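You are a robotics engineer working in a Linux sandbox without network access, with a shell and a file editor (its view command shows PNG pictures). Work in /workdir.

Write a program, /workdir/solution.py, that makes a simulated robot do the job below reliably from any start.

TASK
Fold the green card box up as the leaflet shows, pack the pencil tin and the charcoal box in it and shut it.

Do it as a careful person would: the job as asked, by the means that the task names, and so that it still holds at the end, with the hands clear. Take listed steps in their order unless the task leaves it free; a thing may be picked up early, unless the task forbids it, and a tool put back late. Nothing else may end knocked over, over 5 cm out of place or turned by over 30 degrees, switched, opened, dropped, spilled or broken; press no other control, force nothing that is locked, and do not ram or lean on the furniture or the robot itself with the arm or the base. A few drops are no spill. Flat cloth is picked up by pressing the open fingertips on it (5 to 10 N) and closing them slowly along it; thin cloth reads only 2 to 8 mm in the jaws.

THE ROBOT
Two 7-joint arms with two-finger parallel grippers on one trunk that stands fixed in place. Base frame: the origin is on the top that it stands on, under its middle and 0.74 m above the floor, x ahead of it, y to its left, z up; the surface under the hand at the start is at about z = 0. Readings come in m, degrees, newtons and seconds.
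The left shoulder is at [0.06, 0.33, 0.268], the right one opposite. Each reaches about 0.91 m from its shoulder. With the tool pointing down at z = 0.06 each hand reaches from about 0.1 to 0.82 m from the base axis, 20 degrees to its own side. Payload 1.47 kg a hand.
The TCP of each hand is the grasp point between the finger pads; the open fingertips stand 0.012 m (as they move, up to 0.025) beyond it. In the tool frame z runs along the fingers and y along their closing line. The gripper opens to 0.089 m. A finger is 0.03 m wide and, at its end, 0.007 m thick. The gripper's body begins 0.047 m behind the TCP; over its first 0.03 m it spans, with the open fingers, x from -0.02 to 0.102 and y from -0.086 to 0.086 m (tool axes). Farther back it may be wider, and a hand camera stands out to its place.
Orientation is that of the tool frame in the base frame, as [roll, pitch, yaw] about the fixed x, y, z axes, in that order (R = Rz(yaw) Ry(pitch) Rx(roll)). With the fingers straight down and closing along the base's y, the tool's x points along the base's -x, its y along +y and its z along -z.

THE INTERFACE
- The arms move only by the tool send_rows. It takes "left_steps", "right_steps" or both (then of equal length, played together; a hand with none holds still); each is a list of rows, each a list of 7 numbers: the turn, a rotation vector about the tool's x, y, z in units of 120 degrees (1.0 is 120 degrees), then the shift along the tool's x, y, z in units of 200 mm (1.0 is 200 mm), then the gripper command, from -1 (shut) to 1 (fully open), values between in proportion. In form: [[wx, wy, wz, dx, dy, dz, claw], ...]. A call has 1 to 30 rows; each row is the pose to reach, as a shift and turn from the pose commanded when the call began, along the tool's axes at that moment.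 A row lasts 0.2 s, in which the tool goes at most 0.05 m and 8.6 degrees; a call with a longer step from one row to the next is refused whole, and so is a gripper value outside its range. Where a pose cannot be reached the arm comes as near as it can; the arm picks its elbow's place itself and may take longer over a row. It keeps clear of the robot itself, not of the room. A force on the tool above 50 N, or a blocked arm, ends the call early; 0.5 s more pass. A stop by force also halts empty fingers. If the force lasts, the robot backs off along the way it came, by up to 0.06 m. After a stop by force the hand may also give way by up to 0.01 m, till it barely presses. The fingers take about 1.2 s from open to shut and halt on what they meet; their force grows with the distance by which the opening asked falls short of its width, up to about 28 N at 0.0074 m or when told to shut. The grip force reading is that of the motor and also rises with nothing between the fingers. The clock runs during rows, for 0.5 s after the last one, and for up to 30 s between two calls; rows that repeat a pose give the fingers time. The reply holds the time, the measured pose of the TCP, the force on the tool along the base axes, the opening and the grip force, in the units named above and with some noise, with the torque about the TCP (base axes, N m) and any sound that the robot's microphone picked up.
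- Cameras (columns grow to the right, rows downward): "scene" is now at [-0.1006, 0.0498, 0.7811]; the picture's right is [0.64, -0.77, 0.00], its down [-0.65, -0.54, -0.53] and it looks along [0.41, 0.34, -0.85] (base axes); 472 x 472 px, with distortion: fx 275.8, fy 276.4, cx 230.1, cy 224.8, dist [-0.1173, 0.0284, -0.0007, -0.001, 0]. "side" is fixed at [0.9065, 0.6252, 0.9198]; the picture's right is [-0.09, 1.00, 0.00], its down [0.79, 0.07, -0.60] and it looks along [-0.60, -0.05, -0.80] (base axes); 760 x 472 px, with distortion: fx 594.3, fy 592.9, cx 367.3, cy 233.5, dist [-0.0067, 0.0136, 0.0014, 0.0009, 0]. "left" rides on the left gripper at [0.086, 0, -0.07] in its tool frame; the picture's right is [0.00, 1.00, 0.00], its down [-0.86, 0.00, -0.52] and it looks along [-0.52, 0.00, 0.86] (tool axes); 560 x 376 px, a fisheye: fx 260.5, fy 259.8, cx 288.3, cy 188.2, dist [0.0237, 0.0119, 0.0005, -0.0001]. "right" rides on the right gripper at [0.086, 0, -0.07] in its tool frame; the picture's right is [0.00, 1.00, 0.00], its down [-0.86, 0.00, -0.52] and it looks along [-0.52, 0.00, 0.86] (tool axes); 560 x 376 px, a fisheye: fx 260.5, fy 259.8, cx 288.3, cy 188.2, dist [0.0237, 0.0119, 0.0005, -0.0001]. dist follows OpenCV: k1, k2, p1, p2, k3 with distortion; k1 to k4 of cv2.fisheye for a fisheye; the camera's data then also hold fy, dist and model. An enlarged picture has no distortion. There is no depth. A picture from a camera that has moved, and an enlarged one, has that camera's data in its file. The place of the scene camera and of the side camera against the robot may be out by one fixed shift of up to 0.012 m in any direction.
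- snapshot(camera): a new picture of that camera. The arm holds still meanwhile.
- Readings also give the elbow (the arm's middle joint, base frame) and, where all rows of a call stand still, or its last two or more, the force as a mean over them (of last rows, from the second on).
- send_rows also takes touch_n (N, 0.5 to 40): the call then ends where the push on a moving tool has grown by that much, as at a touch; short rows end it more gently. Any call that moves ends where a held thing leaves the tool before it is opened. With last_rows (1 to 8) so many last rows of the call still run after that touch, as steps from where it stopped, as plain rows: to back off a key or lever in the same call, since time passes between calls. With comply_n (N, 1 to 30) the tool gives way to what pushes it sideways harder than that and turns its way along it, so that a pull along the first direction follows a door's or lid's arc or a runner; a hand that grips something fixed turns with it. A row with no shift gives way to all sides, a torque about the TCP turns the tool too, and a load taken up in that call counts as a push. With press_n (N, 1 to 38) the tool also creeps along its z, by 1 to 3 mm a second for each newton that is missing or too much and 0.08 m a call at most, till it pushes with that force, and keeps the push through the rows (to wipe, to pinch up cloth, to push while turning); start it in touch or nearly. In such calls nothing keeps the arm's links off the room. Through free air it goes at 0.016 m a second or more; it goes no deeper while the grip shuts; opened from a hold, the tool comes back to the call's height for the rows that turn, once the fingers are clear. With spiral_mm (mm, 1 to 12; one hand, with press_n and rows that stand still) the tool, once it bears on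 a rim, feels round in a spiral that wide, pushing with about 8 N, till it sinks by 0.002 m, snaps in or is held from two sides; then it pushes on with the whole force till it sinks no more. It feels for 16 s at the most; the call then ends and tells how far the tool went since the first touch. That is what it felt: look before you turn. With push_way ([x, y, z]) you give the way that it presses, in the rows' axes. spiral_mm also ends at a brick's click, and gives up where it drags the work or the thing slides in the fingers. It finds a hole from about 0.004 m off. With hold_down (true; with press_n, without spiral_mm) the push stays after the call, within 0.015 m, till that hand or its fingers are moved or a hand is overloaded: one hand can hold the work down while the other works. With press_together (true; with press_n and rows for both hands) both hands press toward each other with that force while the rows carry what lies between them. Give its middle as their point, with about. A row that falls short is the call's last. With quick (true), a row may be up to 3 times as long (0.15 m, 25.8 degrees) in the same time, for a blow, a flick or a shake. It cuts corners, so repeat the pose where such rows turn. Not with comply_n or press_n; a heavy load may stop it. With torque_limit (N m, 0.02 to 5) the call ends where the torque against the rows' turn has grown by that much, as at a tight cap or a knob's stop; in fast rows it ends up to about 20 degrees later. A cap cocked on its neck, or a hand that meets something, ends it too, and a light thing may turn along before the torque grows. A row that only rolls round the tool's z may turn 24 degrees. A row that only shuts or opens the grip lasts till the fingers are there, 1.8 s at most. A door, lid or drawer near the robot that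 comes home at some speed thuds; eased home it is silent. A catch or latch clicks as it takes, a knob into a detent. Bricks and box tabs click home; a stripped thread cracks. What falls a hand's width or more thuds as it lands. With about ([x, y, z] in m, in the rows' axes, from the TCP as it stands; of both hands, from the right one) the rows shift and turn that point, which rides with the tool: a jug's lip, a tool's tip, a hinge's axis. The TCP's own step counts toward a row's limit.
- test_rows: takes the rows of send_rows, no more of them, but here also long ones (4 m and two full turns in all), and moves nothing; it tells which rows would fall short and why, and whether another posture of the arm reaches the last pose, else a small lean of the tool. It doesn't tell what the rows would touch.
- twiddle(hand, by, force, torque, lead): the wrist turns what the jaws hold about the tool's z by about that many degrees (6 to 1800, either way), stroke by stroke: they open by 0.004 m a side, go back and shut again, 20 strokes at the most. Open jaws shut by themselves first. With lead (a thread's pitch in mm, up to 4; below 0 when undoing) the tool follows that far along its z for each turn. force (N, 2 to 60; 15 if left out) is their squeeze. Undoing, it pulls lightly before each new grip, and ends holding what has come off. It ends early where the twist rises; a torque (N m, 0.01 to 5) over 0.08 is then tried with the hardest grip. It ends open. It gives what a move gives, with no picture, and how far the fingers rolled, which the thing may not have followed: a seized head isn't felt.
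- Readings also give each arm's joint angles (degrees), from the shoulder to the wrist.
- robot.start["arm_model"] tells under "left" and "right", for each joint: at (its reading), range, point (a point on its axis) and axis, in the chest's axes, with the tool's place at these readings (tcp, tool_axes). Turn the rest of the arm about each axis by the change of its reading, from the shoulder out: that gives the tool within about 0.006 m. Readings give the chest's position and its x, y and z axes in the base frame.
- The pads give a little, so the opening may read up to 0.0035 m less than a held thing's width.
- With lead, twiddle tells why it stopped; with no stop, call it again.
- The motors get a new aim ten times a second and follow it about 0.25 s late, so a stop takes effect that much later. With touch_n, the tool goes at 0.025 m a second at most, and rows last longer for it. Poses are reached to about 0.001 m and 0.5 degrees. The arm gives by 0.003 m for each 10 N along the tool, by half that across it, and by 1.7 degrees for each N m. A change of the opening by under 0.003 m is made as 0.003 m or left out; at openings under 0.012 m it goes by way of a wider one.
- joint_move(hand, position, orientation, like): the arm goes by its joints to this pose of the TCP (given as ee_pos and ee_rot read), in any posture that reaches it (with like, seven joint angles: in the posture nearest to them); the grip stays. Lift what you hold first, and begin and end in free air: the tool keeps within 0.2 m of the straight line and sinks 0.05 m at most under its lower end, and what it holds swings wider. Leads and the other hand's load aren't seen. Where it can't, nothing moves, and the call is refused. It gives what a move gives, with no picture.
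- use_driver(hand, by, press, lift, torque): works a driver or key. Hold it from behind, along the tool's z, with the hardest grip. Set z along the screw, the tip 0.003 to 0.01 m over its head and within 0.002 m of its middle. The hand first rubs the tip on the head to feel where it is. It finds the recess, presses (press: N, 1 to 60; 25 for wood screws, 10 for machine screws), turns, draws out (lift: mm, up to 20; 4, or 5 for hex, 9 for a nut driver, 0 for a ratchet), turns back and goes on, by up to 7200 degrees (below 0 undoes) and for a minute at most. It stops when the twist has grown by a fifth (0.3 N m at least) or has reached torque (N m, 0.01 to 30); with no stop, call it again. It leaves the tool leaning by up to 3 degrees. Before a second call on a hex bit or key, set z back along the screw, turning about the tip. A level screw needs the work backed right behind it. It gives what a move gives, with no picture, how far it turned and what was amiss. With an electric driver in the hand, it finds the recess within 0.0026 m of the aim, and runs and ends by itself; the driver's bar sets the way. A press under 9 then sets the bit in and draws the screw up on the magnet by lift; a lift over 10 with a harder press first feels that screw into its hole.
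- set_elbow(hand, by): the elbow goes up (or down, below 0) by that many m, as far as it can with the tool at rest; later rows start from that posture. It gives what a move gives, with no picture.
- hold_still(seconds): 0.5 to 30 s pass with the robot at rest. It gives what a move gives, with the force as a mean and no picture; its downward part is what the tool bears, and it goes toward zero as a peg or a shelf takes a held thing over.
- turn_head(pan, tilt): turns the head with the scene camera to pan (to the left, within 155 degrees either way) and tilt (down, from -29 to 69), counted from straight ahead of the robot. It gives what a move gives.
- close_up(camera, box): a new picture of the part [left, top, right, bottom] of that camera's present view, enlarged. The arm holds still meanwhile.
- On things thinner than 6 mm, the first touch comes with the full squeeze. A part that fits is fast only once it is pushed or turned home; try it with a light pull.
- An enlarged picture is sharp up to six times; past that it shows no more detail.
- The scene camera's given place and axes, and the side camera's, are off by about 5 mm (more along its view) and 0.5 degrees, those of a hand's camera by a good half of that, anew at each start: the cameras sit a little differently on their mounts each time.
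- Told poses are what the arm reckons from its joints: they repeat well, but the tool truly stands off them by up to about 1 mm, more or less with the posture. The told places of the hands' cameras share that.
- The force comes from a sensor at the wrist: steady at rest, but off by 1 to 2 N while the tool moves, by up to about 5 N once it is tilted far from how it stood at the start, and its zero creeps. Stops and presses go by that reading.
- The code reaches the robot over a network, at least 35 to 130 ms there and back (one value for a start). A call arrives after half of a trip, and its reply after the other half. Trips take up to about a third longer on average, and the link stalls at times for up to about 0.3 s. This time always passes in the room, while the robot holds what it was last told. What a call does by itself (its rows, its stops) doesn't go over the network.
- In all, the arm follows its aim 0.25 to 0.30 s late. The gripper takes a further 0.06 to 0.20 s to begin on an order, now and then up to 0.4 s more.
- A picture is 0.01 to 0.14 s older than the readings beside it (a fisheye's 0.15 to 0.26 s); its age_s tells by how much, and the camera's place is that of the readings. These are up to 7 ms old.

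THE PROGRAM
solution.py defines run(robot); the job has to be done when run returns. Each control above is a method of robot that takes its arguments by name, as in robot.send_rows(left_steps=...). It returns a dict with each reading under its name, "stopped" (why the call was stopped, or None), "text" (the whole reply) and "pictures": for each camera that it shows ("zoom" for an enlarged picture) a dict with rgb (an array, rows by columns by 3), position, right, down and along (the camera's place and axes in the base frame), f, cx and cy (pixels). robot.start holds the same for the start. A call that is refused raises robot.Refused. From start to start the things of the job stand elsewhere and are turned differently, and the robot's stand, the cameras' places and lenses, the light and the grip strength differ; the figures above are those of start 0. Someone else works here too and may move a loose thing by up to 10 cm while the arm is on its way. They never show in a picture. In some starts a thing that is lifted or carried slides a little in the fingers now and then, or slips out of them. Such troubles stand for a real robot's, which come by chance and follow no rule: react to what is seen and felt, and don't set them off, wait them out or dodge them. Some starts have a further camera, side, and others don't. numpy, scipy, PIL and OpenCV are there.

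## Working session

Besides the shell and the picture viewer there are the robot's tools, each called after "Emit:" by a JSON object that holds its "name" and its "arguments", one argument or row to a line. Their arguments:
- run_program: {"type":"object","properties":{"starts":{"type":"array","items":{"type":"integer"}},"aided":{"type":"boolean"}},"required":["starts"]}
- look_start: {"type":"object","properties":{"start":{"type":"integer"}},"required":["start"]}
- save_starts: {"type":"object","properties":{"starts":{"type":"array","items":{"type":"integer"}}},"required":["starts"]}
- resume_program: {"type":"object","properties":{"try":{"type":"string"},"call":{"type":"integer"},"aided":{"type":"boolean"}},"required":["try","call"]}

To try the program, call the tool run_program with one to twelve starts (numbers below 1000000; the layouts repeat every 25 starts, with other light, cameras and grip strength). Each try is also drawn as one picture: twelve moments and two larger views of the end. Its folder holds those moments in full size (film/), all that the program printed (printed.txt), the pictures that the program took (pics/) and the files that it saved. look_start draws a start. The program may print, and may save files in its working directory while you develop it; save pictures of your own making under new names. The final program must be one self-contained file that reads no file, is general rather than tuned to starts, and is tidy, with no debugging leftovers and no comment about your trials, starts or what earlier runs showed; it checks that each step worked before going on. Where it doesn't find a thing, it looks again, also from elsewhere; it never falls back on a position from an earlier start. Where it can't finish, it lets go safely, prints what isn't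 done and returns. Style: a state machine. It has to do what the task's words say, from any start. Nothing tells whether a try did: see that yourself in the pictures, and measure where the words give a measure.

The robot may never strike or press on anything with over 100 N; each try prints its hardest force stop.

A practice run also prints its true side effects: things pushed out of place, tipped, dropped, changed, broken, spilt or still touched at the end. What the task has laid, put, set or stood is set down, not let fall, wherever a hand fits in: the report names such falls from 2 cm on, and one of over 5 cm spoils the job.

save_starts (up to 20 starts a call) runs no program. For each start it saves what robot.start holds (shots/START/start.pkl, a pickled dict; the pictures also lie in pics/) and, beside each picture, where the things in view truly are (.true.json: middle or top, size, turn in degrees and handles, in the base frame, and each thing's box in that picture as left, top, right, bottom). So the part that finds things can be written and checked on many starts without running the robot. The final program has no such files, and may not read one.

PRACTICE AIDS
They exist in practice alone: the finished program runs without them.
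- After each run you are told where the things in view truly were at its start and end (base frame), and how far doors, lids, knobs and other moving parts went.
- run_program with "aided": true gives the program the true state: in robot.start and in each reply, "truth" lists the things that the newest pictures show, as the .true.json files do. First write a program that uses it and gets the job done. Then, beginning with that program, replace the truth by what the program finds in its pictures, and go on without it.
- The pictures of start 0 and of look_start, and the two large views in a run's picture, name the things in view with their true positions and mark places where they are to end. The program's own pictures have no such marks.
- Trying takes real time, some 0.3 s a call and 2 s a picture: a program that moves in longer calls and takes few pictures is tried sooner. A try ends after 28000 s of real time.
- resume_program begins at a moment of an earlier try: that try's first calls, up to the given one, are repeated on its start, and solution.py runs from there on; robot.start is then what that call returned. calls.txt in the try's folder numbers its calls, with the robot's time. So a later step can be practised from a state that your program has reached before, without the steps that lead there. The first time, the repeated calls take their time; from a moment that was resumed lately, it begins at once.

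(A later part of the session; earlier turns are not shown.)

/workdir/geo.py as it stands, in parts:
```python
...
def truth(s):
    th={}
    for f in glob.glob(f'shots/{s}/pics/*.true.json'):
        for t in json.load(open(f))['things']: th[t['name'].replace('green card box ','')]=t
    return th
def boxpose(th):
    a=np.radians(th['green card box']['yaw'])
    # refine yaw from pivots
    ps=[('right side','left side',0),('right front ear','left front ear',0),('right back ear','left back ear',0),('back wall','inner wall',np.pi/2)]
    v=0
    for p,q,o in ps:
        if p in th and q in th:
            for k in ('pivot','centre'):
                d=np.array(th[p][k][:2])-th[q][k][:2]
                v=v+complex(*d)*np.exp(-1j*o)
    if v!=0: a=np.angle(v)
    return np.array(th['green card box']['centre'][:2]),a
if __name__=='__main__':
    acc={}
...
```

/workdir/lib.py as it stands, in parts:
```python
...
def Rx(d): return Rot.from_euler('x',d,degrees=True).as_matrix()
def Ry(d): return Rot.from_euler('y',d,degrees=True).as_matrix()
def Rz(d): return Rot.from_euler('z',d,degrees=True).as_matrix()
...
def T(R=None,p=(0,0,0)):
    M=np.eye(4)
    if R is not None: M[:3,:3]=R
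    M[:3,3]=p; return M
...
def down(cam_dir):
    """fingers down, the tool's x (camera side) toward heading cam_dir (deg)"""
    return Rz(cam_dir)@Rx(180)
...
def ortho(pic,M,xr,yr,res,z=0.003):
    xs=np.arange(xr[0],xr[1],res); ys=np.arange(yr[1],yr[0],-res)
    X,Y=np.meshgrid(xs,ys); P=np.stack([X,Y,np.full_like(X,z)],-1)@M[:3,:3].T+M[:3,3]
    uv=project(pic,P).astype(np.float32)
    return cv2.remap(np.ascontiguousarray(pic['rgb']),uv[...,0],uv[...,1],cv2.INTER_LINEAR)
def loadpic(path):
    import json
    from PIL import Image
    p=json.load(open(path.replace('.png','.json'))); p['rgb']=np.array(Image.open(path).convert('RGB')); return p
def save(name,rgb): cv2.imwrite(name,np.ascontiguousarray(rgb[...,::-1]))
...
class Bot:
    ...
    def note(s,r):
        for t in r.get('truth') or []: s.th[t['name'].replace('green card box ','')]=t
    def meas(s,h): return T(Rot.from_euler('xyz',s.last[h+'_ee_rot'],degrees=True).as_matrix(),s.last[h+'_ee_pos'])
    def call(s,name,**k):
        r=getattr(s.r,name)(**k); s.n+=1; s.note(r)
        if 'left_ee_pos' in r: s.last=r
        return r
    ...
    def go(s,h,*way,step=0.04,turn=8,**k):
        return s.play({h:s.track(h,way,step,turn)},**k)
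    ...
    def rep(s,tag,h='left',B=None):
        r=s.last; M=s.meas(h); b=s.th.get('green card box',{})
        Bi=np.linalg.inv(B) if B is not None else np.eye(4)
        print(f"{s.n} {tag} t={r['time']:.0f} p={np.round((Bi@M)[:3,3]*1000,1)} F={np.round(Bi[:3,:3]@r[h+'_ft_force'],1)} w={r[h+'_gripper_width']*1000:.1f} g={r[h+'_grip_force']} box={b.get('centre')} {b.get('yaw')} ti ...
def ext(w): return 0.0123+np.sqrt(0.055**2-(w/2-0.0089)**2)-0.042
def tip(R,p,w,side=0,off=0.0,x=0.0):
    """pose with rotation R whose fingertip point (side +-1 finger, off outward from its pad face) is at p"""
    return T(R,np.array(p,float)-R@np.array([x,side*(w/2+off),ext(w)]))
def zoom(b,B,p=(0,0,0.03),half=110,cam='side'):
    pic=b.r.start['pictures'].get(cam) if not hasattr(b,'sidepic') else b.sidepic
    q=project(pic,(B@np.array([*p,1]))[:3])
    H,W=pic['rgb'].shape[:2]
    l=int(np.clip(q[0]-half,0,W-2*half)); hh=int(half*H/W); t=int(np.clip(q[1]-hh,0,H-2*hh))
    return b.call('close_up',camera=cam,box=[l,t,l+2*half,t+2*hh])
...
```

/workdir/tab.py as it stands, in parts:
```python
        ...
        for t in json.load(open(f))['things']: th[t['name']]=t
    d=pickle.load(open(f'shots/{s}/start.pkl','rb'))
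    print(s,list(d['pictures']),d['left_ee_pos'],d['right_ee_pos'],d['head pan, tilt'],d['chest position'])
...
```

```bash
cd /workdir; cat > solution.py <<'E'
import sys; sys.path.insert(0,'/workdir')
from lib import *
def run(robot):
    b=Bot(robot); h='left'; b.sidepic=loadpic('/workdir/shots/10/pics/000_side.png')
    def getB(): return T(Rz(b.th['green card box']['yaw']),[*b.th['green card box']['centre'][:2],0])
    B=getB()
    R0=down(-90); sB=1 if (R0@[0,1,0])[0]<0 else -1
    w=0.04; R=Ry(-8)@R0
    def pb(x,z,R=R,y=0.0): return (B@tip(R,[x,y,z],w,sB,0),w)
    b.go('right',T(down(180),[0.38,-0.25,0.28])); b.chk('right')
    b.go(h,pb(-0.15,0.1)); b.chk(h)
    RH=Rx(-10)@Ry(25)@down(0)
    b.go('right',(B@tip(RH,[0.0,0.0,0.1],0),0),B@tip(RH,[0.0,0.0,0.014],0)); b.rep('hold?','right',B); b.chk('right')
    b.go('right',B@tip(RH,[0.0,0.0,0.003],0),step=0.003)
    pw=[float(v) for v in b.cmd['right'][:3,:3].T@[0,0,-1]]
    b.go('right',*[None]*12,press_n=35,hold_down=True,push_way=pw); b.rep('hold','right',B)
    B=getB(); b.go(h,pb(-0.145,0.008));b.chk(h)
    b.go(h,pb(-0.145,-0.003),step=0.002,touch_n=1.5); b.rep('table',h,B)
    z0=(np.linalg.inv(B)@b.cmd[h]@[0,sB*w/2,ext(w),1])[2]; print(z0)
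    b.go(h,pb(-0.145,z0+0.0003),pb(-0.127,z0+0.0003),step=0.003); b.rep('edge',h,B); b.rep('hold','right',B)
    for th in (3,6,9,12,16,20,25,30,40):
        b.go(h,pb(-0.0865-0.0405*np.cos(np.radians(th)),z0+0.049*np.sin(np.radians(th)),Ry(-8-min(th,25))@R0),None,step=0.004); b.rep(f'lift {th}',h,B)
    b.rep('hold','right',B)
    zoom(b,B,half=160)
    if b.th['left side']['now']<25: return
    def ft():
        b.call('hold_still',seconds=0.5); print('   ',B[:3,:3].T@b.last['left_torque'],B[:3,:3].T@b.last['left_ft_force'])
    b.go(h,pb(-0.16,0.04)); b.rep('free',h,B); ft()
    R=Ry(-30)@R0
    def face(th,r=0.035,o=0.0015):
        t=np.radians(th); return (B@tip(R,[-0.0865-r*np.cos(t)-o*np.sin(t),0.0,0.0015+r*np.sin(t)-o*np.cos(t)],0,-sB,0.006),0)
    th0=b.th['left side']['now']
    b.go(h,(B@tip(R,[-0.17,0.0,0.04],0),0),(B@tip(R,[-0.165,0.0,0.007],0),0),(B@tip(R,[-0.14,0.0,0.007],0),0),step=0.02); b.rep('under',h,B)
    for TH in (45,60,90,110,130):
        b.go(h,*[face(t) for t in np.arange(th0+5,TH+1,5)],face(TH)); b.rep(f'push {TH}',h,B); ft(); b.chk(h)
        b.go(h,*[face(t) for t in np.arange(TH,max(TH-60,15),-10)]); b.rep(f'back',h,B); th0=b.th['left side']['now']-10
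    zoom(b,B,half=160)
E
```

```text
(no output)
```

Emit:
{"name": "resume_program", "arguments": {
  "try": "014_start10",
  "call": 8,
  "aided": true
}}

```text
start 10: the program ran to its end; ended at 45 s after 21 calls; force stops 0; side effects: kit box is still touched; picture: runs/020_start10/film.png
truly, at the start (base frame, m): green card box middle [0.368, 0.472, 0.002], turned 168.0 degrees; pencil tin middle [0.614, 0.692, 0.009], turned -17.0 degrees; green card box inside top [0.368, 0.47, 0.003], turned 168.0 degrees; charcoal box middle [0.121, 0.204, 0.009], turned -1.0 degrees; green card box lid flap middle [0.303, 0.175, 0.002], turned to 0.0 degrees (shut 90.0, open 0.0); green card box left lid wing middle [0.422, 0.244, 0.002], turned to 0.0 degrees (shut 90.0, open 0.0); green card box front wall middle [0.391, 0.575, 0.002], turned to -0.0 degrees (shut 90.0, open 0.0); green card box wall top middle [0.397, 0.603, 0.002], turned to -0.0 degrees (shut 90.0, open 0.0); green card box right front ear middle [0.282, 0.6, 0.002], turned to -0.0 degrees (shut 90.0, open 0.0); green card box right side middle [0.259, 0.495, 0.002], turned to 0.0 degrees (shut 90.0, open 0.0); green card box inner wall middle [0.402, 0.629, 0.002], turned to 0.0 degrees (shut 90.0, open 0.0); green card box left front ear middle [0.499, 0.553, 0.002], turned to -0.0 degrees (shut 90.0, open 0.0); green card box left side middle [0.477, 0.448, 0.002], turned to 0.0 degrees (shut 90.0, open 0.0); green card box lid middle [0.324, 0.269, 0.002], turned to 0.0 degrees (shut 90.0, open 0.0); green card box back wall middle [0.345, 0.368, 0.002], turned to -0.0 degrees (shut 90.0, open 0.0); green card box leaflet middle [0.694, 0.276, 0.133], turned -121.0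 degrees
truly, at the end (base frame, m): green card box middle [0.37, 0.243, 0.001], turned 172.0 degrees; pencil tin middle [0.614, 0.692, 0.009], turned -17.0 degrees; green card box inside top [0.369, 0.241, 0.003], turned 172.0 degrees; charcoal box middle [0.121, 0.204, 0.009], turned -1.0 degrees; green card box left side middle [0.48, 0.227, 0.003], turned to 2.4 degrees (shut 90.0, open 0.0); green card box right side middle [0.259, 0.258, 0.002], turned to 0.4 degrees (shut 90.0, open 0.0); green card box back wall middle [0.355, 0.137, 0.002], turned to 0.1 degrees (shut 90.0, open 0.0); green card box front wall middle [0.384, 0.348, 0.002], turned to 0.0 degrees (shut 90.0, open 0.0); green card box left back ear middle [0.465, 0.122, 0.003], turned to 0.3 degrees (shut 90.0, open 0.0); green card box left front ear middle [0.495, 0.333, 0.003], turned to -0.0 degrees (shut 90.0, open 0.0); green card box wall top middle [0.388, 0.376, 0.002], turned to 0.0 degrees (shut 90.0, open 0.0); green card box right back ear middle [0.245, 0.154, 0.002], turned to 0.3 degrees (shut 90.0, open 0.0); green card box right front ear middle [0.275, 0.365, 0.002], turned to -0.0 degrees (shut 90.0, open 0.0); green card box inner wall middle [0.392, 0.403, 0.002], turned to 0.0 degrees (shut 90.0, open 0.0); green card box lid middle [0.341, 0.037, 0.002], turned to -0.1 degrees (shut 90.0, open 0.0); green card box leaflet middle [0.694, 0.276, 0.133], turned -121.0 degrees
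truly, parts that move: green card box lid flap turns from 90 (shut) to 0 (open) degrees: 0 at the start, 0 to 0.5 on the way, 0.5 at the end; green card box left lid wing turns from 90 (shut) to 0 (open) degrees: 0 at the start, 0 to 0.5 on the way, 0.5 at the end; green card box front wall turns from 90 (shut) to 0 (open) degrees: -0 at the start, -0 to -0 on the way, 0 at the end; green card box wall top turns from 90 (shut) to 0 (open) degrees: -0 at the start, -0 to -0 on the way, 0 at the end; green card box right front ear turns from 90 (shut) to 0 (open) degrees: -0 at the start, -0 to -0 on the way, -0 at the end; green card box right side turns from 90 (shut) to 0 (open) degrees: 0 at the start, 0 to 0.4 on the way, 0.4 at the end; green card box inner wall turns from 90 (shut) to 0 (open) degrees: 0 at the start, 0 to 0 on the way, 0 at the end; green card box left front ear turns from 90 (shut) to 0 (open) degrees: -0 at the start, -0 to -0 on the way, -0 at the end
6 hold? t=25 p=[10.   3.1 36.2] F=[ 0.3  0.1 -0.2] w=0.0 g=22.6 box=[0.368, 0.236, 0.002] 172.0 tilt=0 |  
8 hold t=29 p=[ 8.9 -1.8 30.6] F=[ 2.8 14.1 34.7] w=0.0 g=22.3 box=[0.37, 0.241, 0.001] 172.0 tilt=0 |  
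10 table t=32 p=[-128.8    0.1   27.5] F=[-0.1  0.4  0. ] w=40.5 g=0.2 box=[0.37, 0.242, 0.001] 172.0 tilt=0 |  stopped in row 6 (left hand): the force on the tool changed by as much as was asked; the commanded pose now lies on the row's line, as far along as the tool got
0.0008410725604593092
11 edge t=34 p=[-116.7   -0.4   30.2] F=[-9.2  0.7 -0.5] w=42.0 g=5.1 box=[0.37, 0.242, 0.001] 172.0 tilt=0 | LS=4 
11 hold t=34 p=[10.1  2.9 30.6] F=[ 2.6 11.7 33.6] w=0.0 g=22.0 box=[0.37, 0.242, 0.001] 172.0 tilt=0 | LS=4 
12 lift 3 t=35 p=[-117.2   -0.4   33.8] F=[-9.5 -0.1 -0.3] w=42.0 g=4.7 box=[0.37, 0.242, 0.001] 172.0 tilt=0 | LS=7 
13 lift 6 t=36 p=[-118.6   -0.6   36.3] F=[-7.9  0.6 -1. ] w=42.0 g=4.3 box=[0.37, 0.242, 0.001] 172.0 tilt=0 | LS=9 
14 lift 9 t=37 p=[-119.3   -0.7   39.9] F=[-8.7 -0.2 -1.4] w=42.0 g=4.7 box=[0.37, 0.242, 0.001] 172.0 tilt=0 | LS=12 
15 lift 12 t=38 p=[-120.4   -0.8   42.4] F=[-8.9 -0.2 -1.7] w=42.0 g=4.6 box=[0.37, 0.242, 0.001] 172.0 tilt=0 | LS=14 
16 lift 16 t=40 p=[-121.4   -0.8   45.9] F=[-8.3 -0.4 -1.4] w=42.0 g=4.8 box=[0.37, 0.242, 0.001] 172.0 tilt=0 | LS=17 
17 lift 20 t=41 p=[-118.6   -0.2   48.7] F=[ 0.3  0.6 -0.3] w=40.5 g=0.1 box=[0.369, 0.242, 0.001] 172.0 tilt=0 | LS=2 
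18 lift 25 t=42 p=[-119.3   -0.4   52.4] F=[ 0.2  0.7 -0.3] w=40.5 g=0.0 box=[0.37, 0.243, 0.001] 172.0 tilt=0 | LS=2 
19 lift 30 t=43 p=[-118.     0.2   56.3] F=[ 0.2  0.3 -0.5] w=40.5 g=0.0 box=[0.37, 0.243, 0.001] 172.0 tilt=0 | LS=2 
20 lift 40 t=44 p=[-114.1    0.1   63.4] F=[ 0.3  0.5 -0.2] w=40.5 g=0.1 box=[0.37, 0.243, 0.001] 172.0 tilt=0 | LS=2 
20 hold t=44 p=[10.6  2.3 30.4] F=[ 2.1 10.5 34.2] w=0.0 g=21.8 box=[0.37, 0.243, 0.001] 172.0 tilt=0 | LS=2
```

```bash
cd /workdir; python3 - <<'E'
s=open('solution.py').read()
a=s.index("    b.go(h,pb(-0.145,z0+0.0003)"); e=s.index("    b.rep('hold','right',B)\n    zoom")
s=s[:a]+"""    R=R0
    b.go(h,pb(-0.145,z0,R),pb(-0.122,z0,R),step=0.003); b.rep('edge',h,B)
    for th in (5,10,15,20,25,30,35,40,45):
        b.go(h,pb(-0.0865-0.036*np.cos(np.radians(th)),z0+0.040*np.sin(np.radians(th)),R),None,step=0.004); b.rep(f'lift {th}',h,B)
"""+s[e:]
s=s.replace("<25: return","<9: return")
s=s.replace("w=0.04; R=Ry(-8)@R0","w=0.04; R=R0")
open('solution.py','w').write(s)
E
```

```text
(no output)
```

Emit:
{"name": "resume_program", "arguments": {
  "try": "014_start10",
  "call": 8,
  "aided": true
}}

```text
start 10: the program ran to its end; ended at 44 s after 21 calls; force stops 0; side effects: kit box is still touched; picture: runs/021_start10/film.png
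truly, at the start (base frame, m): green card box middle [0.368, 0.472, 0.002], turned 168.0 degrees; pencil tin middle [0.614, 0.692, 0.009], turned -17.0 degrees; green card box inside top [0.368, 0.47, 0.003], turned 168.0 degrees; charcoal box middle [0.121, 0.204, 0.009], turned -1.0 degrees; green card box lid flap middle [0.303, 0.175, 0.002], turned to 0.0 degrees (shut 90.0, open 0.0); green card box left lid wing middle [0.422, 0.244, 0.002], turned to 0.0 degrees (shut 90.0, open 0.0); green card box front wall middle [0.391, 0.575, 0.002], turned to -0.0 degrees (shut 90.0, open 0.0); green card box wall top middle [0.397, 0.603, 0.002], turned to -0.0 degrees (shut 90.0, open 0.0); green card box right front ear middle [0.282, 0.6, 0.002], turned to -0.0 degrees (shut 90.0, open 0.0); green card box right side middle [0.259, 0.495, 0.002], turned to 0.0 degrees (shut 90.0, open 0.0); green card box inner wall middle [0.402, 0.629, 0.002], turned to 0.0 degrees (shut 90.0, open 0.0); green card box left front ear middle [0.499, 0.553, 0.002], turned to -0.0 degrees (shut 90.0, open 0.0); green card box left side middle [0.477, 0.448, 0.002], turned to 0.0 degrees (shut 90.0, open 0.0); green card box lid middle [0.324, 0.269, 0.002], turned to 0.0 degrees (shut 90.0, open 0.0); green card box back wall middle [0.345, 0.368, 0.002], turned to -0.0 degrees (shut 90.0, open 0.0); green card box leaflet middle [0.694, 0.276, 0.133], turned -121.0 degrees
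truly, at the end (base frame, m): green card box middle [0.37, 0.242, 0.002], turned 172.0 degrees; pencil tin middle [0.614, 0.692, 0.009], turned -17.0 degrees; green card box inside top [0.37, 0.24, 0.003], turned 172.0 degrees; charcoal box middle [0.121, 0.204, 0.009], turned -1.0 degrees; green card box left side middle [0.48, 0.226, 0.002], turned to 0.1 degrees (shut 90.0, open 0.0); green card box right side middle [0.26, 0.258, 0.002], turned to 0.4 degrees (shut 90.0, open 0.0); green card box back wall middle [0.355, 0.137, 0.002], turned to 0.1 degrees (shut 90.0, open 0.0); green card box front wall middle [0.385, 0.347, 0.002], turned to 0.0 degrees (shut 90.0, open 0.0); green card box left back ear middle [0.465, 0.122, 0.002], turned to 0.3 degrees (shut 90.0, open 0.0); green card box left front ear middle [0.495, 0.333, 0.002], turned to -0.0 degrees (shut 90.0, open 0.0); green card box wall top middle [0.389, 0.375, 0.002], turned to 0.0 degrees (shut 90.0, open 0.0); green card box right back ear middle [0.245, 0.153, 0.002], turned to 0.3 degrees (shut 90.0, open 0.0); green card box right front ear middle [0.275, 0.364, 0.002], turned to 0.0 degrees (shut 90.0, open 0.0); green card box inner wall middle [0.393, 0.402, 0.002], turned to 0.0 degrees (shut 90.0, open 0.0); green card box lid middle [0.341, 0.037, 0.002], turned to -0.1 degrees (shut 90.0, open 0.0); green card box left lid wing middle [0.441, 0.019, 0.002], turned to 0.5 degrees (shut 90.0, open 0.0)
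truly, parts that move: green card box lid flap turns from 90 (shut) to 0 (open) degrees: 0 at the start, 0 to 0.5 on the way, 0.5 at the end; green card box left lid wing turns from 90 (shut) to 0 (open) degrees: 0 at the start, 0 to 0.5 on the way, 0.5 at the end; green card box front wall turns from 90 (shut) to 0 (open) degrees: -0 at the start, -0 to -0 on the way, 0 at the end; green card box wall top turns from 90 (shut) to 0 (open) degrees: -0 at the start, -0 to -0 on the way, 0 at the end; green card box right front ear turns from 90 (shut) to 0 (open) degrees: -0 at the start, -0 to -0 on the way, 0 at the end; green card box right side turns from 90 (shut) to 0 (open) degrees: 0 at the start, 0 to 0.4 on the way, 0.4 at the end; green card box inner wall turns from 90 (shut) to 0 (open) degrees: 0 at the start, 0 to 0 on the way, 0 at the end; green card box left front ear turns from 90 (shut) to 0 (open) degrees: -0 at the start, -0 to -0 on the way, -0 at the end
6 hold? t=25 p=[10.3  3.5 36.6] F=[ 0.   0.5 -0.3] w=0.0 g=22.0 box=[0.368, 0.236, 0.002] 172.0 tilt=0 |  
8 hold t=29 p=[ 9.4 -1.2 30.5] F=[ 3.1 12.5 33.6] w=0.0 g=21.5 box=[0.37, 0.241, 0.002] 172.0 tilt=0 |  
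10 table t=32 p=[-125.6   -0.3   27.2] F=[-0.   0.1  0. ] w=40.5 g=0.2 box=[0.37, 0.241, 0.002] 172.0 tilt=0 |  stopped in row 5 (left hand): the force on the tool changed by as much as was asked; the commanded pose now lies on the row's line, as far along as the tool got
0.0030317347596936287
11 edge t=35 p=[-101.4    0.6   27.4] F=[-0.3  0.5  0.1] w=40.5 g=0.0 box=[0.37, 0.241, 0.002] 172.0 tilt=0 |  
12 lift 5 t=36 p=[-101.8    0.7   30.7] F=[0.1 0.2 0.1] w=40.5 g=0.0 box=[0.37, 0.241, 0.002] 172.0 tilt=0 |  
13 lift 10 t=37 p=[-101.7    0.6   33.8] F=[-0.   0.1  0. ] w=40.5 g=0.1 box=[0.37, 0.241, 0.002] 172.0 tilt=0 |  
14 lift 15 t=38 p=[-100.9   -0.1   37.3] F=[ 0.2 -0.2 -0.2] w=40.5 g=0.0 box=[0.37, 0.242, 0.002] 172.0 tilt=0 |  
15 lift 20 t=39 p=[-99.4   0.4  40.8] F=[0.  0.  0.3] w=40.5 g=0.1 box=[0.37, 0.242, 0.002] 172.0 tilt=0 |  
16 lift 25 t=40 p=[-98.3  -0.1  44.2] F=[0.1 0.  0.1] w=40.5 g=0.2 box=[0.37, 0.242, 0.002] 172.0 tilt=0 |  
17 lift 30 t=41 p=[-96.8   0.4  47.5] F=[-0.1  0.3 -0.2] w=40.5 g=0.0 box=[0.37, 0.242, 0.002] 172.0 tilt=0 |  
18 lift 35 t=42 p=[-95.4  -0.4  50. ] F=[-0.2  0.1 -0.1] w=40.5 g=0.0 box=[0.37, 0.242, 0.002] 172.0 tilt=0 |  
19 lift 40 t=43 p=[-93.8   0.4  52.9] F=[-0.1 -0.1 -0.1] w=40.5 g=0.0 box=[0.37, 0.242, 0.002] 172.0 tilt=0 |  
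20 lift 45 t=44 p=[-91.4   0.3  55.2] F=[0.  0.  0.4] w=40.5 g=0.0 box=[0.37, 0.242, 0.002] 172.0 tilt=0 |  
20 hold t=44 p=[10.3  3.4 30.5] F=[ 2.5 11.2 33.9] w=0.0 g=21.5 box=[0.37, 0.242, 0.002] 172.0 tilt=0 |
```

```bash
cd /workdir; sed -i 's/w=0.04; R=R0/w=0.06; R=Ry(-4.5)@R0/; /^    R=R0$/d' solution.py; grep -n "R=" solution.py
```

```text
8:    w=0.06; R=Ry(-4.5)@R0
9:    def pb(x,z,R=R,y=0.0): return (B@tip(R,[x,y,z],w,sB,0),w)
29:    R=Ry(-30)@R0
```

Emit:
{"name": "resume_program", "arguments": {
  "try": "014_start10",
  "call": 8,
  "aided": true
}}

```text
start 10: the program ran to its end; ended at 52 s after 26 calls; force stops 0; side effects: kit box is still touched; kit box left side is still touched; picture: runs/022_start10/film.png
truly, at the start (base frame, m): green card box middle [0.368, 0.472, 0.002], turned 168.0 degrees; pencil tin middle [0.614, 0.692, 0.009], turned -17.0 degrees; green card box inside top [0.368, 0.47, 0.003], turned 168.0 degrees; charcoal box middle [0.121, 0.204, 0.009], turned -1.0 degrees; green card box lid flap middle [0.303, 0.175, 0.002], turned to 0.0 degrees (shut 90.0, open 0.0); green card box left lid wing middle [0.422, 0.244, 0.002], turned to 0.0 degrees (shut 90.0, open 0.0); green card box front wall middle [0.391, 0.575, 0.002], turned to -0.0 degrees (shut 90.0, open 0.0); green card box wall top middle [0.397, 0.603, 0.002], turned to -0.0 degrees (shut 90.0, open 0.0); green card box right front ear middle [0.282, 0.6, 0.002], turned to -0.0 degrees (shut 90.0, open 0.0); green card box right side middle [0.259, 0.495, 0.002], turned to 0.0 degrees (shut 90.0, open 0.0); green card box inner wall middle [0.402, 0.629, 0.002], turned to 0.0 degrees (shut 90.0, open 0.0); green card box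 left front ear middle [0.499, 0.553, 0.002], turned to -0.0 degrees (shut 90.0, open 0.0); green card box left side middle [0.477, 0.448, 0.002], turned to 0.0 degrees (shut 90.0, open 0.0); green card box lid middle [0.324, 0.269, 0.002], turned to 0.0 degrees (shut 90.0, open 0.0); green card box back wall middle [0.345, 0.368, 0.002], turned to -0.0 degrees (shut 90.0, open 0.0); green card box leaflet middle [0.694, 0.276, 0.133], turned -121.0 degrees
truly, at the end (base frame, m): green card box middle [0.367, 0.244, 0.001], turned 172.0 degrees; pencil tin middle [0.614, 0.692, 0.009], turned -17.0 degrees; green card box inside top [0.367, 0.242, 0.003], turned 172.0 degrees; charcoal box middle [0.121, 0.204, 0.009], turned -1.0 degrees; green card box left side middle [0.471, 0.229, 0.018], turned to 42.2 degrees (shut 90.0, open 0.0); green card box right side middle [0.257, 0.259, 0.002], turned to 0.4 degrees (shut 90.0, open 0.0); green card box back wall middle [0.352, 0.138, 0.002], turned to 0.2 degrees (shut 90.0, open 0.0); green card box left back ear middle [0.456, 0.124, 0.018], turned to 0.3 degrees (shut 90.0, open 0.0); green card box front wall middle [0.383, 0.349, 0.002], turned to 0.1 degrees (shut 90.0, open 0.0); green card box left front ear middle [0.486, 0.335, 0.018], turned to -0.0 degrees (shut 90.0, open 0.0); green card box wall top middle [0.387, 0.376, 0.002], turned to 0.0 degrees (shut 90.0, open 0.0); green card box right back ear middle [0.242, 0.155, 0.002], turned to 0.3 degrees (shut 90.0, open 0.0); green card box right front ear middle [0.273, 0.366, 0.002], turned to 0.1 degrees (shut 90.0, open 0.0); green card box inner wall middle [0.39, 0.404, 0.002], turned to 0.0 degrees (shut 90.0, open 0.0); green card box lid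 middle [0.338, 0.038, 0.002], turned to -0.2 degrees (shut 90.0, open 0.0); green card box left lid wing middle [0.437, 0.021, 0.002], turned to 0.5 degrees (shut 90.0, open 0.0)
truly, parts that move: green card box lid flap turns from 90 (shut) to 0 (open) degrees: 0 at the start, 0 to 0.5 on the way, 0.5 at the end; green card box left lid wing turns from 90 (shut) to 0 (open) degrees: 0 at the start, 0 to 0.5 on the way, 0.5 at the end; green card box front wall turns from 90 (shut) to 0 (open) degrees: -0 at the start, -0 to 0.1 on the way, 0.1 at the end; green card box wall top turns from 90 (shut) to 0 (open) degrees: -0 at the start, -0 to -0 on the way, 0 at the end; green card box right front ear turns from 90 (shut) to 0 (open) degrees: -0 at the start, -0 to 0.1 on the way, 0.1 at the end; green card box right side turns from 90 (shut) to 0 (open) degrees: 0 at the start, 0 to 0.4 on the way, 0.4 at the end; green card box inner wall turns from 90 (shut) to 0 (open) degrees: 0 at the start, 0 to 0 on the way, 0 at the end; green card box left front ear turns from 90 (shut) to 0 (open) degrees: -0 at the start, -0 to -0 on the way, -0 at the end
p=[ 9.3 -1.1 30.7] F=[ 3.5 13.5 35. ] w=0.0 g=21.7 box=[0.37, 0.241, 0.001] 172.0 tilt=0 |  
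10 table t=33 p=[-117.     0.4   24.1] F=[-0.2  0.2  0.2] w=59.3 g=0.2 box=[0.37, 0.241, 0.001] 172.0 tilt=0 |  stopped in row 6 (left hand): the force on the tool changed by as much as was asked; the commanded pose now lies on the row's line, as far along as the tool got
0.0008183751570654679
11 edge t=35 p=[-102.4   -1.6   28.2] F=[-12.7  -0.5  -0.1] w=61.6 g=6.5 box=[0.368, 0.243, 0.001] 172.0 tilt=0 | LS=6 
12 lift 5 t=36 p=[-101.9   -1.3   31.2] F=[-12.4  -1.7  -0.8] w=61.2 g=6.1 box=[0.368, 0.243, 0.001] 172.0 tilt=0 | LS=9 
13 lift 10 t=37 p=[-101.    -1.4   34.3] F=[-12.4  -1.2  -1.1] w=61.2 g=6.2 box=[0.368, 0.243, 0.001] 172.0 tilt=0 | LS=13 
14 lift 15 t=38 p=[-100.2   -1.6   37.9] F=[-11.6  -0.5  -0.7] w=61.2 g=6.3 box=[0.367, 0.243, 0.001] 172.0 tilt=0 | LS=17 
15 lift 20 t=39 p=[-99.2  -1.6  40.4] F=[-11.7  -1.   -0.2] w=61.2 g=6.0 box=[0.367, 0.243, 0.001] 172.0 tilt=0 | LS=21 
16 lift 25 t=40 p=[-97.4  -1.6  44.1] F=[-11.6  -1.4   0.3] w=61.2 g=6.2 box=[0.367, 0.243, 0.001] 172.0 tilt=0 | LS=25 
17 lift 30 t=41 p=[-96.   -1.6  47.2] F=[-10.5  -1.4   0.7] w=61.2 g=5.5 box=[0.367, 0.243, 0.001] 172.0 tilt=0 | LS=29 
18 lift 35 t=42 p=[-94.1  -1.8  50.3] F=[-9.8 -1.4  0.9] w=60.8 g=5.4 box=[0.367, 0.243, 0.001] 172.0 tilt=0 | LS=34 
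19 lift 40 t=43 p=[-92.1  -1.7  53.4] F=[-9.1 -1.5  1.4] w=60.8 g=4.4 box=[0.367, 0.243, 0.001] 172.0 tilt=0 | LS=38 
20 lift 45 t=44 p=[-89.9  -1.6  55.9] F=[-8.7 -1.6  2.4] w=60.8 g=4.6 box=[0.367, 0.243, 0.001] 172.0 tilt=0 | LS=42 
20 hold t=44 p=[12.6  1.8 30.4] F=[ 4.3 11.1 34.7] w=0.0 g=21.5 box=[0.367, 0.243, 0.001] 172.0 tilt=0 | LS=42 
22 free t=45 p=[-132.    -0.7   62.9] F=[0.2 0.3 0.2] w=59.3 g=0.1 box=[0.367, 0.243, 0.001] 172.0 tilt=0 | LS=16 
    [-0.0438  0.0241  0.    ] [0.1563 0.3249 0.2   ]
24 under t=49 p=[-152.3   -0.9   27.7] F=[ 0.4  0.5 -0.1] w=0.0 g=22.9 box=[0.367, 0.243, 0.001] 172.0 tilt=0 | LS=16 
25 push 45 t=50 p=[-135.2   -1.    46.3] F=[-8.6 -0.4  1.7] w=0.0 g=22.6 box=[0.367, 0.244, 0.001] 172.0 tilt=0 | LS=42 
    [-0.0309  0.0764 -0.07  ] [-8.3166 -0.4619  1.7   ]
NOT REACHED left 0.0061 1.0 ]
right_gripper_width: 0.0
right_grip_force: 21.7
right_joint angles: [53.2, 41.7, 16.1, 97.7, -58.4, 37.0, -59.4]
right_elbow: [0.188, -0.1351, 0.453]
chest position: [-0.0001, -0.0002, 0.268]
chest axes: [[1.0, 0.0, 0.0004], [0.0, 1.0, 0.0003], [-0.0004, -0.0003, 1.0]]
head pan, tilt: [53.8, 51.4]
```

```bash
cd /workdir
cat > solution.py <<'E'
import sys; sys.path.insert(0,'/workdir')
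from lib import *
def run(robot):
    b=Bot(robot); h='left'; b.sidepic=loadpic('/workdir/shots/10/pics/000_side.png')
    def getB(): return T(Rz(b.th['green card box']['yaw']),[*b.th['green card box']['centre'][:2],0])
    B=getB()
    b.go('right',T(p=[0,0,0.1])@b.cmd['right']); b.go('right',T(down(180),[0.38,-0.25,0.28]))
    R0=down(-90); sB=1 if (R0@[0,1,0])[0]<0 else -1
    def ft():
        b.call('hold_still',seconds=0.5); print('   ',B[:3,:3].T@b.last['left_torque'],B[:3,:3].T@b.last['left_ft_force'])
    def grip(th,w,r=0.02,dz=0.001,side=0,o=0):
        t=np.radians(th); R=Ry(th-90)@R0
        return (B@tip(R,[-0.0865-r*np.cos(t)-o*np.sin(t),0.0,0.0015+dz+r*np.sin(t)-o*np.cos(t)],w,side),w)
    R=Ry(-50)@R0
    def pb(x,z,w): return (B@tip(R,[x,0,z],w,sB,0),w)
    b.go(h,pb(-0.15,0.05,0.03),pb(-0.14,0.0075,0.03)); b.rep('down',h,B); b.chk(h)
    b.go(h,pb(-0.12,0.0075,0.03),step=0.005); b.rep('under',h,B)
    b.go(h,pb(-0.108,0.0085,0.03),step=0.005); b.rep('under',h,B)
    b.go(h,pb(-0.106,0.011,0.016),pb(-0.103,0.014,0.003),(grip(40,0.003)[0],0),None,None,step=0.005); b.rep('shut',h,B); ft()
    zoom(b,B,half=160)
    th0=40
    for TH in (70,90,110,125,140,155):
        b.go(h,*[(grip(t,0.003)[0],0) for t in np.arange(th0+5,TH+1,5)],None); b.rep(f'fold {TH}',h,B); ft()
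        th0=TH-35
        b.go(h,*[(grip(t,0.003)[0],0) for t in np.arange(TH-5,th0-1,-5)],grip(th0,0.025),None); b.rep(f'free',h,B)
        b.go(h,(grip(th0,0.003)[0],0),None,None)
    zoom(b,B,half=160)
E
sed -n 28,33p runs/022_start10/calls.txt
```

```text
28 44.2 s send_rows
29 44.3 s close_up
30 45.3 s send_rows
31 46.4 s hold_still
32 48.6 s send_rows
33 50.4 s send_rows
```

Emit:
{"name": "resume_program", "arguments": {
  "try": "022_start10",
  "call": 31,
  "aided": true
}}

```text
start 10: the program ran to its end; ended at 121 s after 35 calls; force stops 0; side effects: none; picture: runs/023_start10/film.png
truly, at the start (base frame, m): green card box middle [0.368, 0.472, 0.002], turned 168.0 degrees; pencil tin middle [0.614, 0.692, 0.009], turned -17.0 degrees; green card box inside top [0.368, 0.47, 0.003], turned 168.0 degrees; charcoal box middle [0.121, 0.204, 0.009], turned -1.0 degrees; green card box lid flap middle [0.303, 0.175, 0.002], turned to 0.0 degrees (shut 90.0, open 0.0); green card box left lid wing middle [0.422, 0.244, 0.002], turned to 0.0 degrees (shut 90.0, open 0.0); green card box front wall middle [0.391, 0.575, 0.002], turned to -0.0 degrees (shut 90.0, open 0.0); green card box wall top middle [0.397, 0.603, 0.002], turned to -0.0 degrees (shut 90.0, open 0.0); green card box right front ear middle [0.282, 0.6, 0.002], turned to -0.0 degrees (shut 90.0, open 0.0); green card box right side middle [0.259, 0.495, 0.002], turned to 0.0 degrees (shut 90.0, open 0.0); green card box inner wall middle [0.402, 0.629, 0.002], turned to 0.0 degrees (shut 90.0, open 0.0); green card box left front ear middle [0.499, 0.553, 0.002], turned to -0.0 degrees (shut 90.0, open 0.0); green card box left side middle [0.477, 0.448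, 0.002], turned to 0.0 degrees (shut 90.0, open 0.0); green card box lid middle [0.324, 0.269, 0.002], turned to 0.0 degrees (shut 90.0, open 0.0); green card box back wall middle [0.345, 0.368, 0.002], turned to -0.0 degrees (shut 90.0, open 0.0); green card box leaflet middle [0.694, 0.276, 0.133], turned -121.0 degrees
truly, at the end (base frame, m): green card box middle [0.322, 0.248, 0.002], turned 172.0 degrees; pencil tin middle [0.614, 0.692, 0.009], turned -17.0 degrees; green card box inside top [0.321, 0.246, 0.003], turned 172.0 degrees; charcoal box middle [0.119, 0.205, 0.009], turned -1.0 degrees; green card box left side middle [0.431, 0.232, 0.007], turned to 13.3 degrees (shut 90.0, open 0.0); green card box left front ear middle [0.446, 0.338, 0.007], turned to -0.0 degrees (shut 90.0, open 0.0); green card box left back ear middle [0.416, 0.127, 0.007], turned to 0.3 degrees (shut 90.0, open 0.0); green card box front wall middle [0.337, 0.353, 0.002], turned to 0.3 degrees (shut 90.0, open 0.0); green card box back wall middle [0.307, 0.142, 0.002], turned to 0.0 degrees (shut 90.0, open 0.0); green card box wall top middle [0.34, 0.38, 0.002], turned to 0.0 degrees (shut 90.0, open 0.0); green card box inner wall middle [0.344, 0.408, 0.002], turned to 0.0 degrees (shut 90.0, open 0.0); green card box left lid wing middle [0.392, 0.025, 0.002], turned to 0.5 degrees (shut 90.0, open 0.0); green card box right side middle [0.212, 0.263, 0.002], turned to 0.6 degrees (shut 90.0, open 0.0); green card box lid middle [0.292, 0.042, 0.002], turned to -0.0 degrees (shut 90.0, open 0.0); green card box right front ear middle [0.227, 0.37, 0.002], turned to 0.4 degrees (shut 90.0, open 0.0); green card box right back ear middle [0.197, 0.159, 0.002], turned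 to 0.3 degrees (shut 90.0, open 0.0)
truly, parts that move: green card box lid flap turns from 90 (shut) to 0 (open) degrees: 0 at the start, 0 to 0.5 on the way, 0.5 at the end; green card box left lid wing turns from 90 (shut) to 0 (open) degrees: 0 at the start, 0 to 0.5 on the way, 0.5 at the end; green card box front wall turns from 90 (shut) to 0 (open) degrees: -0 at the start, -0 to 0.5 on the way, 0.3 at the end; green card box wall top turns from 90 (shut) to 0 (open) degrees: -0 at the start, -0 to -0 on the way, 0 at the end; green card box right front ear turns from 90 (shut) to 0 (open) degrees: -0 at the start, -0 to 0.4 on the way, 0.4 at the end; green card box right side turns from 90 (shut) to 0 (open) degrees: 0 at the start, 0 to 0.7 on the way, 0.6 at the end; green card box inner wall turns from 90 (shut) to 0 (open) degrees: 0 at the start, 0 to 0 on the way, 0 at the end; green card box left front ear turns from 90 (shut) to 0 (open) degrees: -0 at the start, -0 to -0 on the way, -0 at the end
5 down t=55 p=[-150.2   -0.1   35.5] F=[ 0.2  0.8 -0.6] w=29.6 g=0.0 box=[0.367, 0.24, 0.002] 172.0 tilt=0 | LS=16 
6 under t=57 p=[-130.1    0.2   35.7] F=[-0.   0.9 -0.7] w=30.0 g=0.5 box=[0.36, 0.241, 0.002] 172.0 tilt=0 | LS=16 
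7 under t=58 p=[-117.8    0.5   37. ] F=[ 0.3  1.  -0.7] w=30.0 g=0.6 box=[0.348, 0.242, 0.002] 173.0 tilt=0 | LS=16 
8 shut t=65 p=[-121.8    0.1   31.4] F=[ 0.7  0.8 -0.3] w=5.5 g=7.5 box=[0.345, 0.243, 0.003] 173.0 tilt=0 | LS=20 
    [-0.116  -0.0365 -0.09  ] [ 0.5818  0.8896 -0.4   ]
11 fold 70 t=69 p=[-102.2    0.4   45.1] F=[-0.1  0.4  0.1] w=8.0 g=11.5 box=[0.337, 0.244, 0.003] 172.0 tilt=1 | BW=-1 LS=29 RS=1 
    [-0.1063 -0.1058 -0.02  ] [-0.2398  0.2692  0.2   ]
13 free t=73 p=[-123.1    0.3   28.5] F=[ 1.4 -0.1  1.6] w=24.9 g=0.0 box=[0.342, 0.244, 0.002] 172.0 tilt=0 | LS=18 RS=1 
15 fold 90 t=78 p=[-86.1   0.1  48.4] F=[-0.7  0.2  1.2] w=0.0 g=20.3 box=[0.322, 0.248, 0.002] 172.0 tilt=0 | LS=18 
    [-0.0424  0.0142  0.01  ] [0.0573 0.311  0.1   ]
17 free t=80 p=[-88.8   0.1  47.6] F=[-0.2  0.3  0.4] w=0.0 g=22.6 box=[0.322, 0.248, 0.002] 172.0 tilt=0 | LS=17 stopped in row 1 (left hand): the held thing left the tool; the commanded pose is now the measured one
19 fold 110 t=85 p=[-71.6  -0.1  44.4] F=[-0.2 -0.1  0.6] w=0.0 g=22.8 box=[0.322, 0.248, 0.002] 172.0 tilt=0 | LS=17 
    [ 0.0056 -0.0396 -0.01  ] [-0.0851 -0.1129  0.6   ]
21 free t=90 p=[-98.4  -0.2  45.8] F=[0.1 0.2 0.2] w=24.9 g=0.1 box=[0.322, 0.248, 0.002] 172.0 tilt=0 | LS=17 
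23 fold 125 t=95 p=[-60.8   0.1  39.3] F=[-0.7  0.   0.4] w=0.0 g=22.6 box=[0.322, 0.248, 0.002] 172.0 tilt=0 | LS=17 
    [-0.0271 -0.0947  0.    ] [-0.622   0.1145  0.3   ]
25 free t=100 p=[-86.9   0.2  47.5] F=[-0.1  0.1  0. ] w=24.9 g=0.0 box=[0.322, 0.248, 0.002] 172.0 tilt=0 | LS=17 
27 fold 140 t=105 p=[-52.3   0.9  31.4] F=[-0.5 -0.3  0.5] w=0.0 g=22.7 box=[0.322, 0.248, 0.002] 172.0 tilt=0 | LS=17 
    [-0.0045 -0.1117 -0.02  ] [-0.4812 -0.1686  0.7   ]
29 free t=109 p=[-75.2   0.   46. ] F=[ 0.1 -0.2  0.5] w=24.9 g=0.1 box=[0.322, 0.248, 0.002] 172.0 tilt=0 | LS=17 
31 fold 155 t=115 p=[-46.8   0.8  31.7] F=[-3.3  1.  25.7] w=0.0 g=22.6 box=[0.322, 0.248, 0.002] 172.0 tilt=0 | LS=15 
    [-0.0062 -1.4651  0.13  ] [-3.4627  0.9271 25.2   ]
33 free t=119 p=[-64.3   0.3  41.1] F=[-0.4 -0.4 -0.1] w=24.9 g=0.1 box=[0.322, 0.248, 0.002] 172.0 tilt=0 | LS=13
```

```bash
cd /workdir
cat geo.py; cat > maps.py <<'E'
import pickle,json,sys
from lib import *
from geo import truth
half=[(0,-184),(31,-184),(31,-187),(64,-187),(64,-184),(80.5,-184),(83,-137),(88,-131),(88,-81),(90.5,-81),(90.5,-137),(123.5,-137),(134,-118),(136,-78),(136,78),(134,117.5),(123.5,135),(90.5,135),(86,131),(83,136),(105,146),(118,162),(123.5,180),(123.5,260),(110,275),(83,277),(77,284),(65,324),(0,324)]
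OUT=np.array(half+[(-x,y) for x,y in half[::-1]])/1000
def draw(s):
    st=pickle.load(open(f'shots/{s}/start.pkl','rb')); th=truth(s)
    res=0.004; xr=(-0.35,0.95); yr=(-0.7,1.0)
    im=ortho(st['pictures']['side'],np.eye(4),xr,yr,res,0); im2=ortho(st['pictures']['scene'],np.eye(4),xr,yr,res,0)
    m=im.sum(-1)==0; im[m]=im2[m]; im=im.copy()
    px=lambda P:np.int32(np.stack([(P[:,0]-xr[0])/res,(yr[1]-P[:,1])/res],1))
    for n,t in th.items():
        R=Rz(t.get('yaw',0))[:2,:2]; c=np.array(t.get('centre',[0,0])[:2])
        if n=='green card box': cv2.polylines(im,[px(OUT@R.T+c)],True,(0,255,0),1)
        elif any(k in n for k in('tin','charcoal','leaflet')):
            a,b_=t['size'][:2]; cv2.polylines(im,[px(np.array([[a,b_],[a,-b_],[-a,-b_],[-a,b_]])/2@R.T+c)],True,(255,255,0) if 'leaf' in n else (0,200,255),1)
    for c,r in(((0.06,0.33),0.063),((0.06,-0.33),0.063),((-0.02,0),0.05),((0.06,0.33),0.71),((0.06,-0.33),0.71)):
        cv2.circle(im,tuple(int(v) for v in px(np.array([c]))[0]),int(r/res),(255,0,255),1)
    cv2.putText(im,str(s),(5,20),0,0.7,(255,255,255),2)
    return im
if __name__=='__main__':
    ims=[draw(int(s)) for s in sys.argv[1:]]
    save('/tmp/a.png',np.vstack([np.hstack(ims[i:i+4]) for i in range(0,len(ims),4)]))
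E
python3 maps.py 0 1 2 4 5 6 7 8 9 10 11 12
```

```text
import json,glob,pickle,numpy as np
def truth(s):
    th={}
    for f in glob.glob(f'shots/{s}/pics/*.true.json'):
        for t in json.load(open(f))['things']: th[t['name'].replace('green card box ','')]=t
    return th
def boxpose(th):
    a=np.radians(th['green card box']['yaw'])
    # refine yaw from pivots
    ps=[('right side','left side',0),('right front ear','left front ear',0),('right back ear','left back ear',0),('back wall','inner wall',np.pi/2)]
    v=0
    for p,q,o in ps:
        if p in th and q in th:
            for k in ('pivot','centre'):
                d=np.array(th[p][k][:2])-th[q][k][:2]
                v=v+complex(*d)*np.exp(-1j*o)
    if v!=0: a=np.angle(v)
    return np.array(th['green card box']['centre'][:2]),a
if __name__=='__main__':
    acc={}
    for s in sorted(int(p.split('/')[1]) for p in glob.glob('shots/*/start.pkl')):
        th=truth(s); c,a=boxpose(th)
        R=np.array([[np.cos(a),np.sin(a)],[-np.sin(a),np.cos(a)]])
        for n,t in th.items():
            if 'moves' in t or n=='inside':
                for k in ('centre','pivot','top'):
                    if k in t: acc.setdefault((n,k),[]).append(R@(np.array(t[k][:2])-c))
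                if 'handles' in t: acc.setdefault((n,'handle'),[]).append(R@(np.array(t['handles'][0][:2])-c))
                if 'axis' in t: acc.setdefault((n,'axis'),[]).append(R@(np.array(t['axis'][:2]))/1000)
    for k in sorted(acc): print(k,len(acc[k]),np.round(np.mean(acc[k],0)*1000,1),np.round(np.std(acc[k],0)*1000,1))
```

View /tmp/a.png

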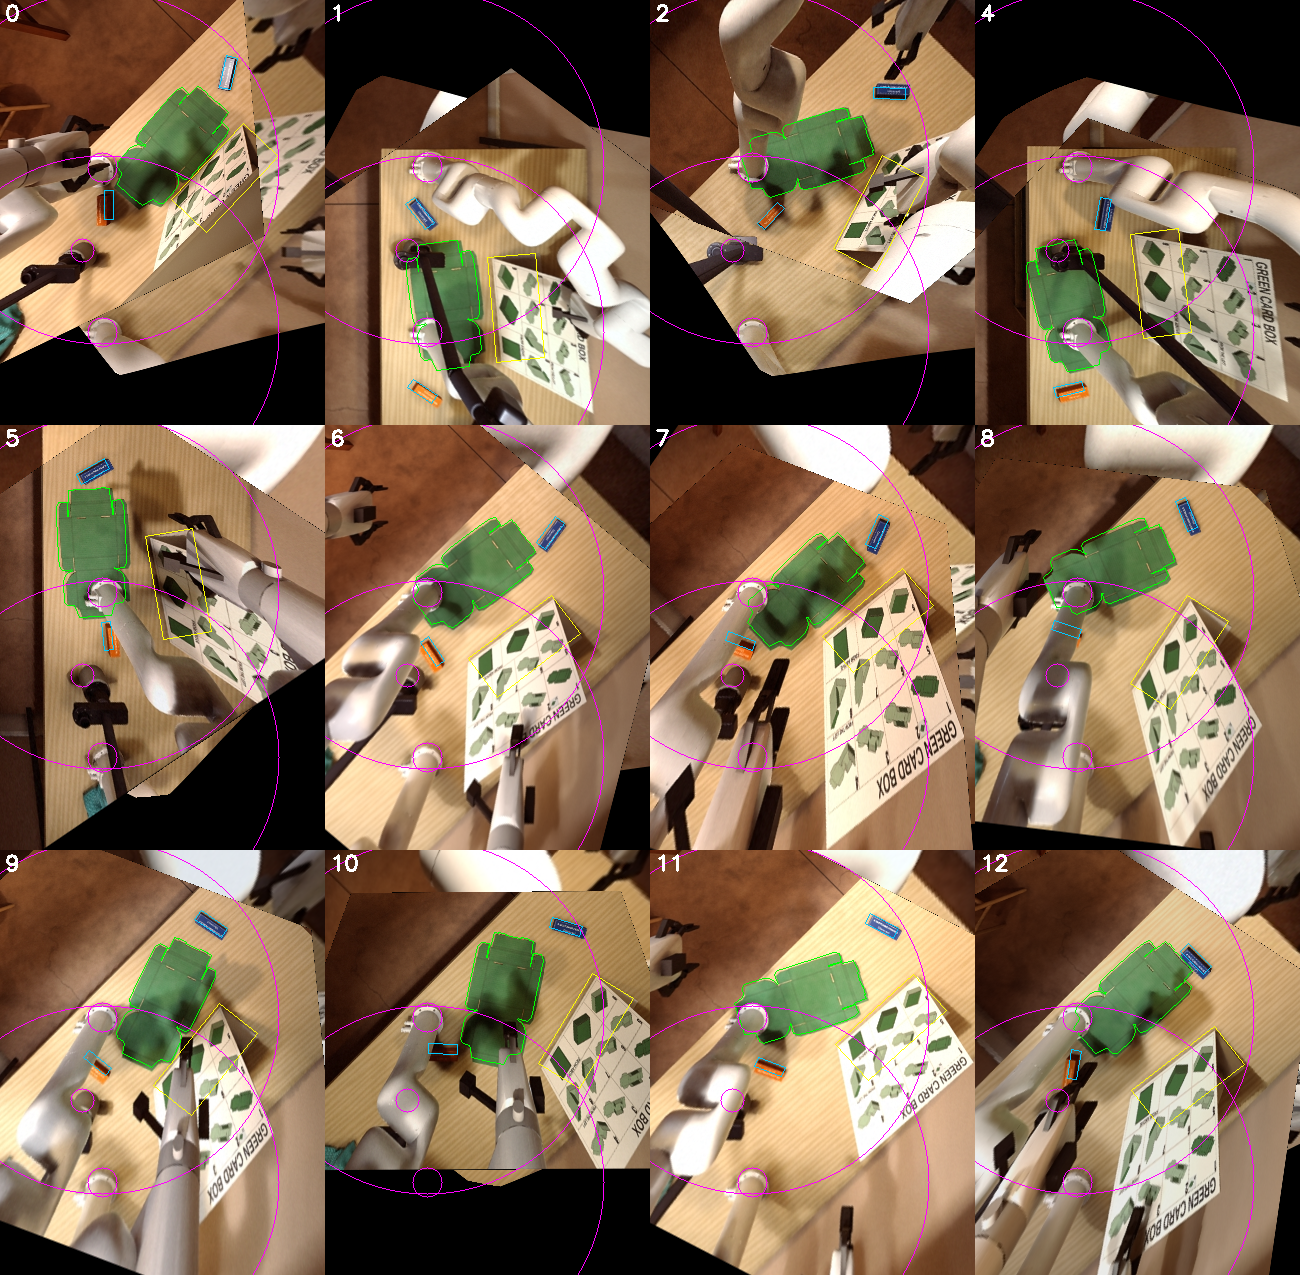

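```bash
cd /workdir; python3 maps.py 13 14 15 16 17 18 19 20 21 22 24 28
```

```text
(no output)
```

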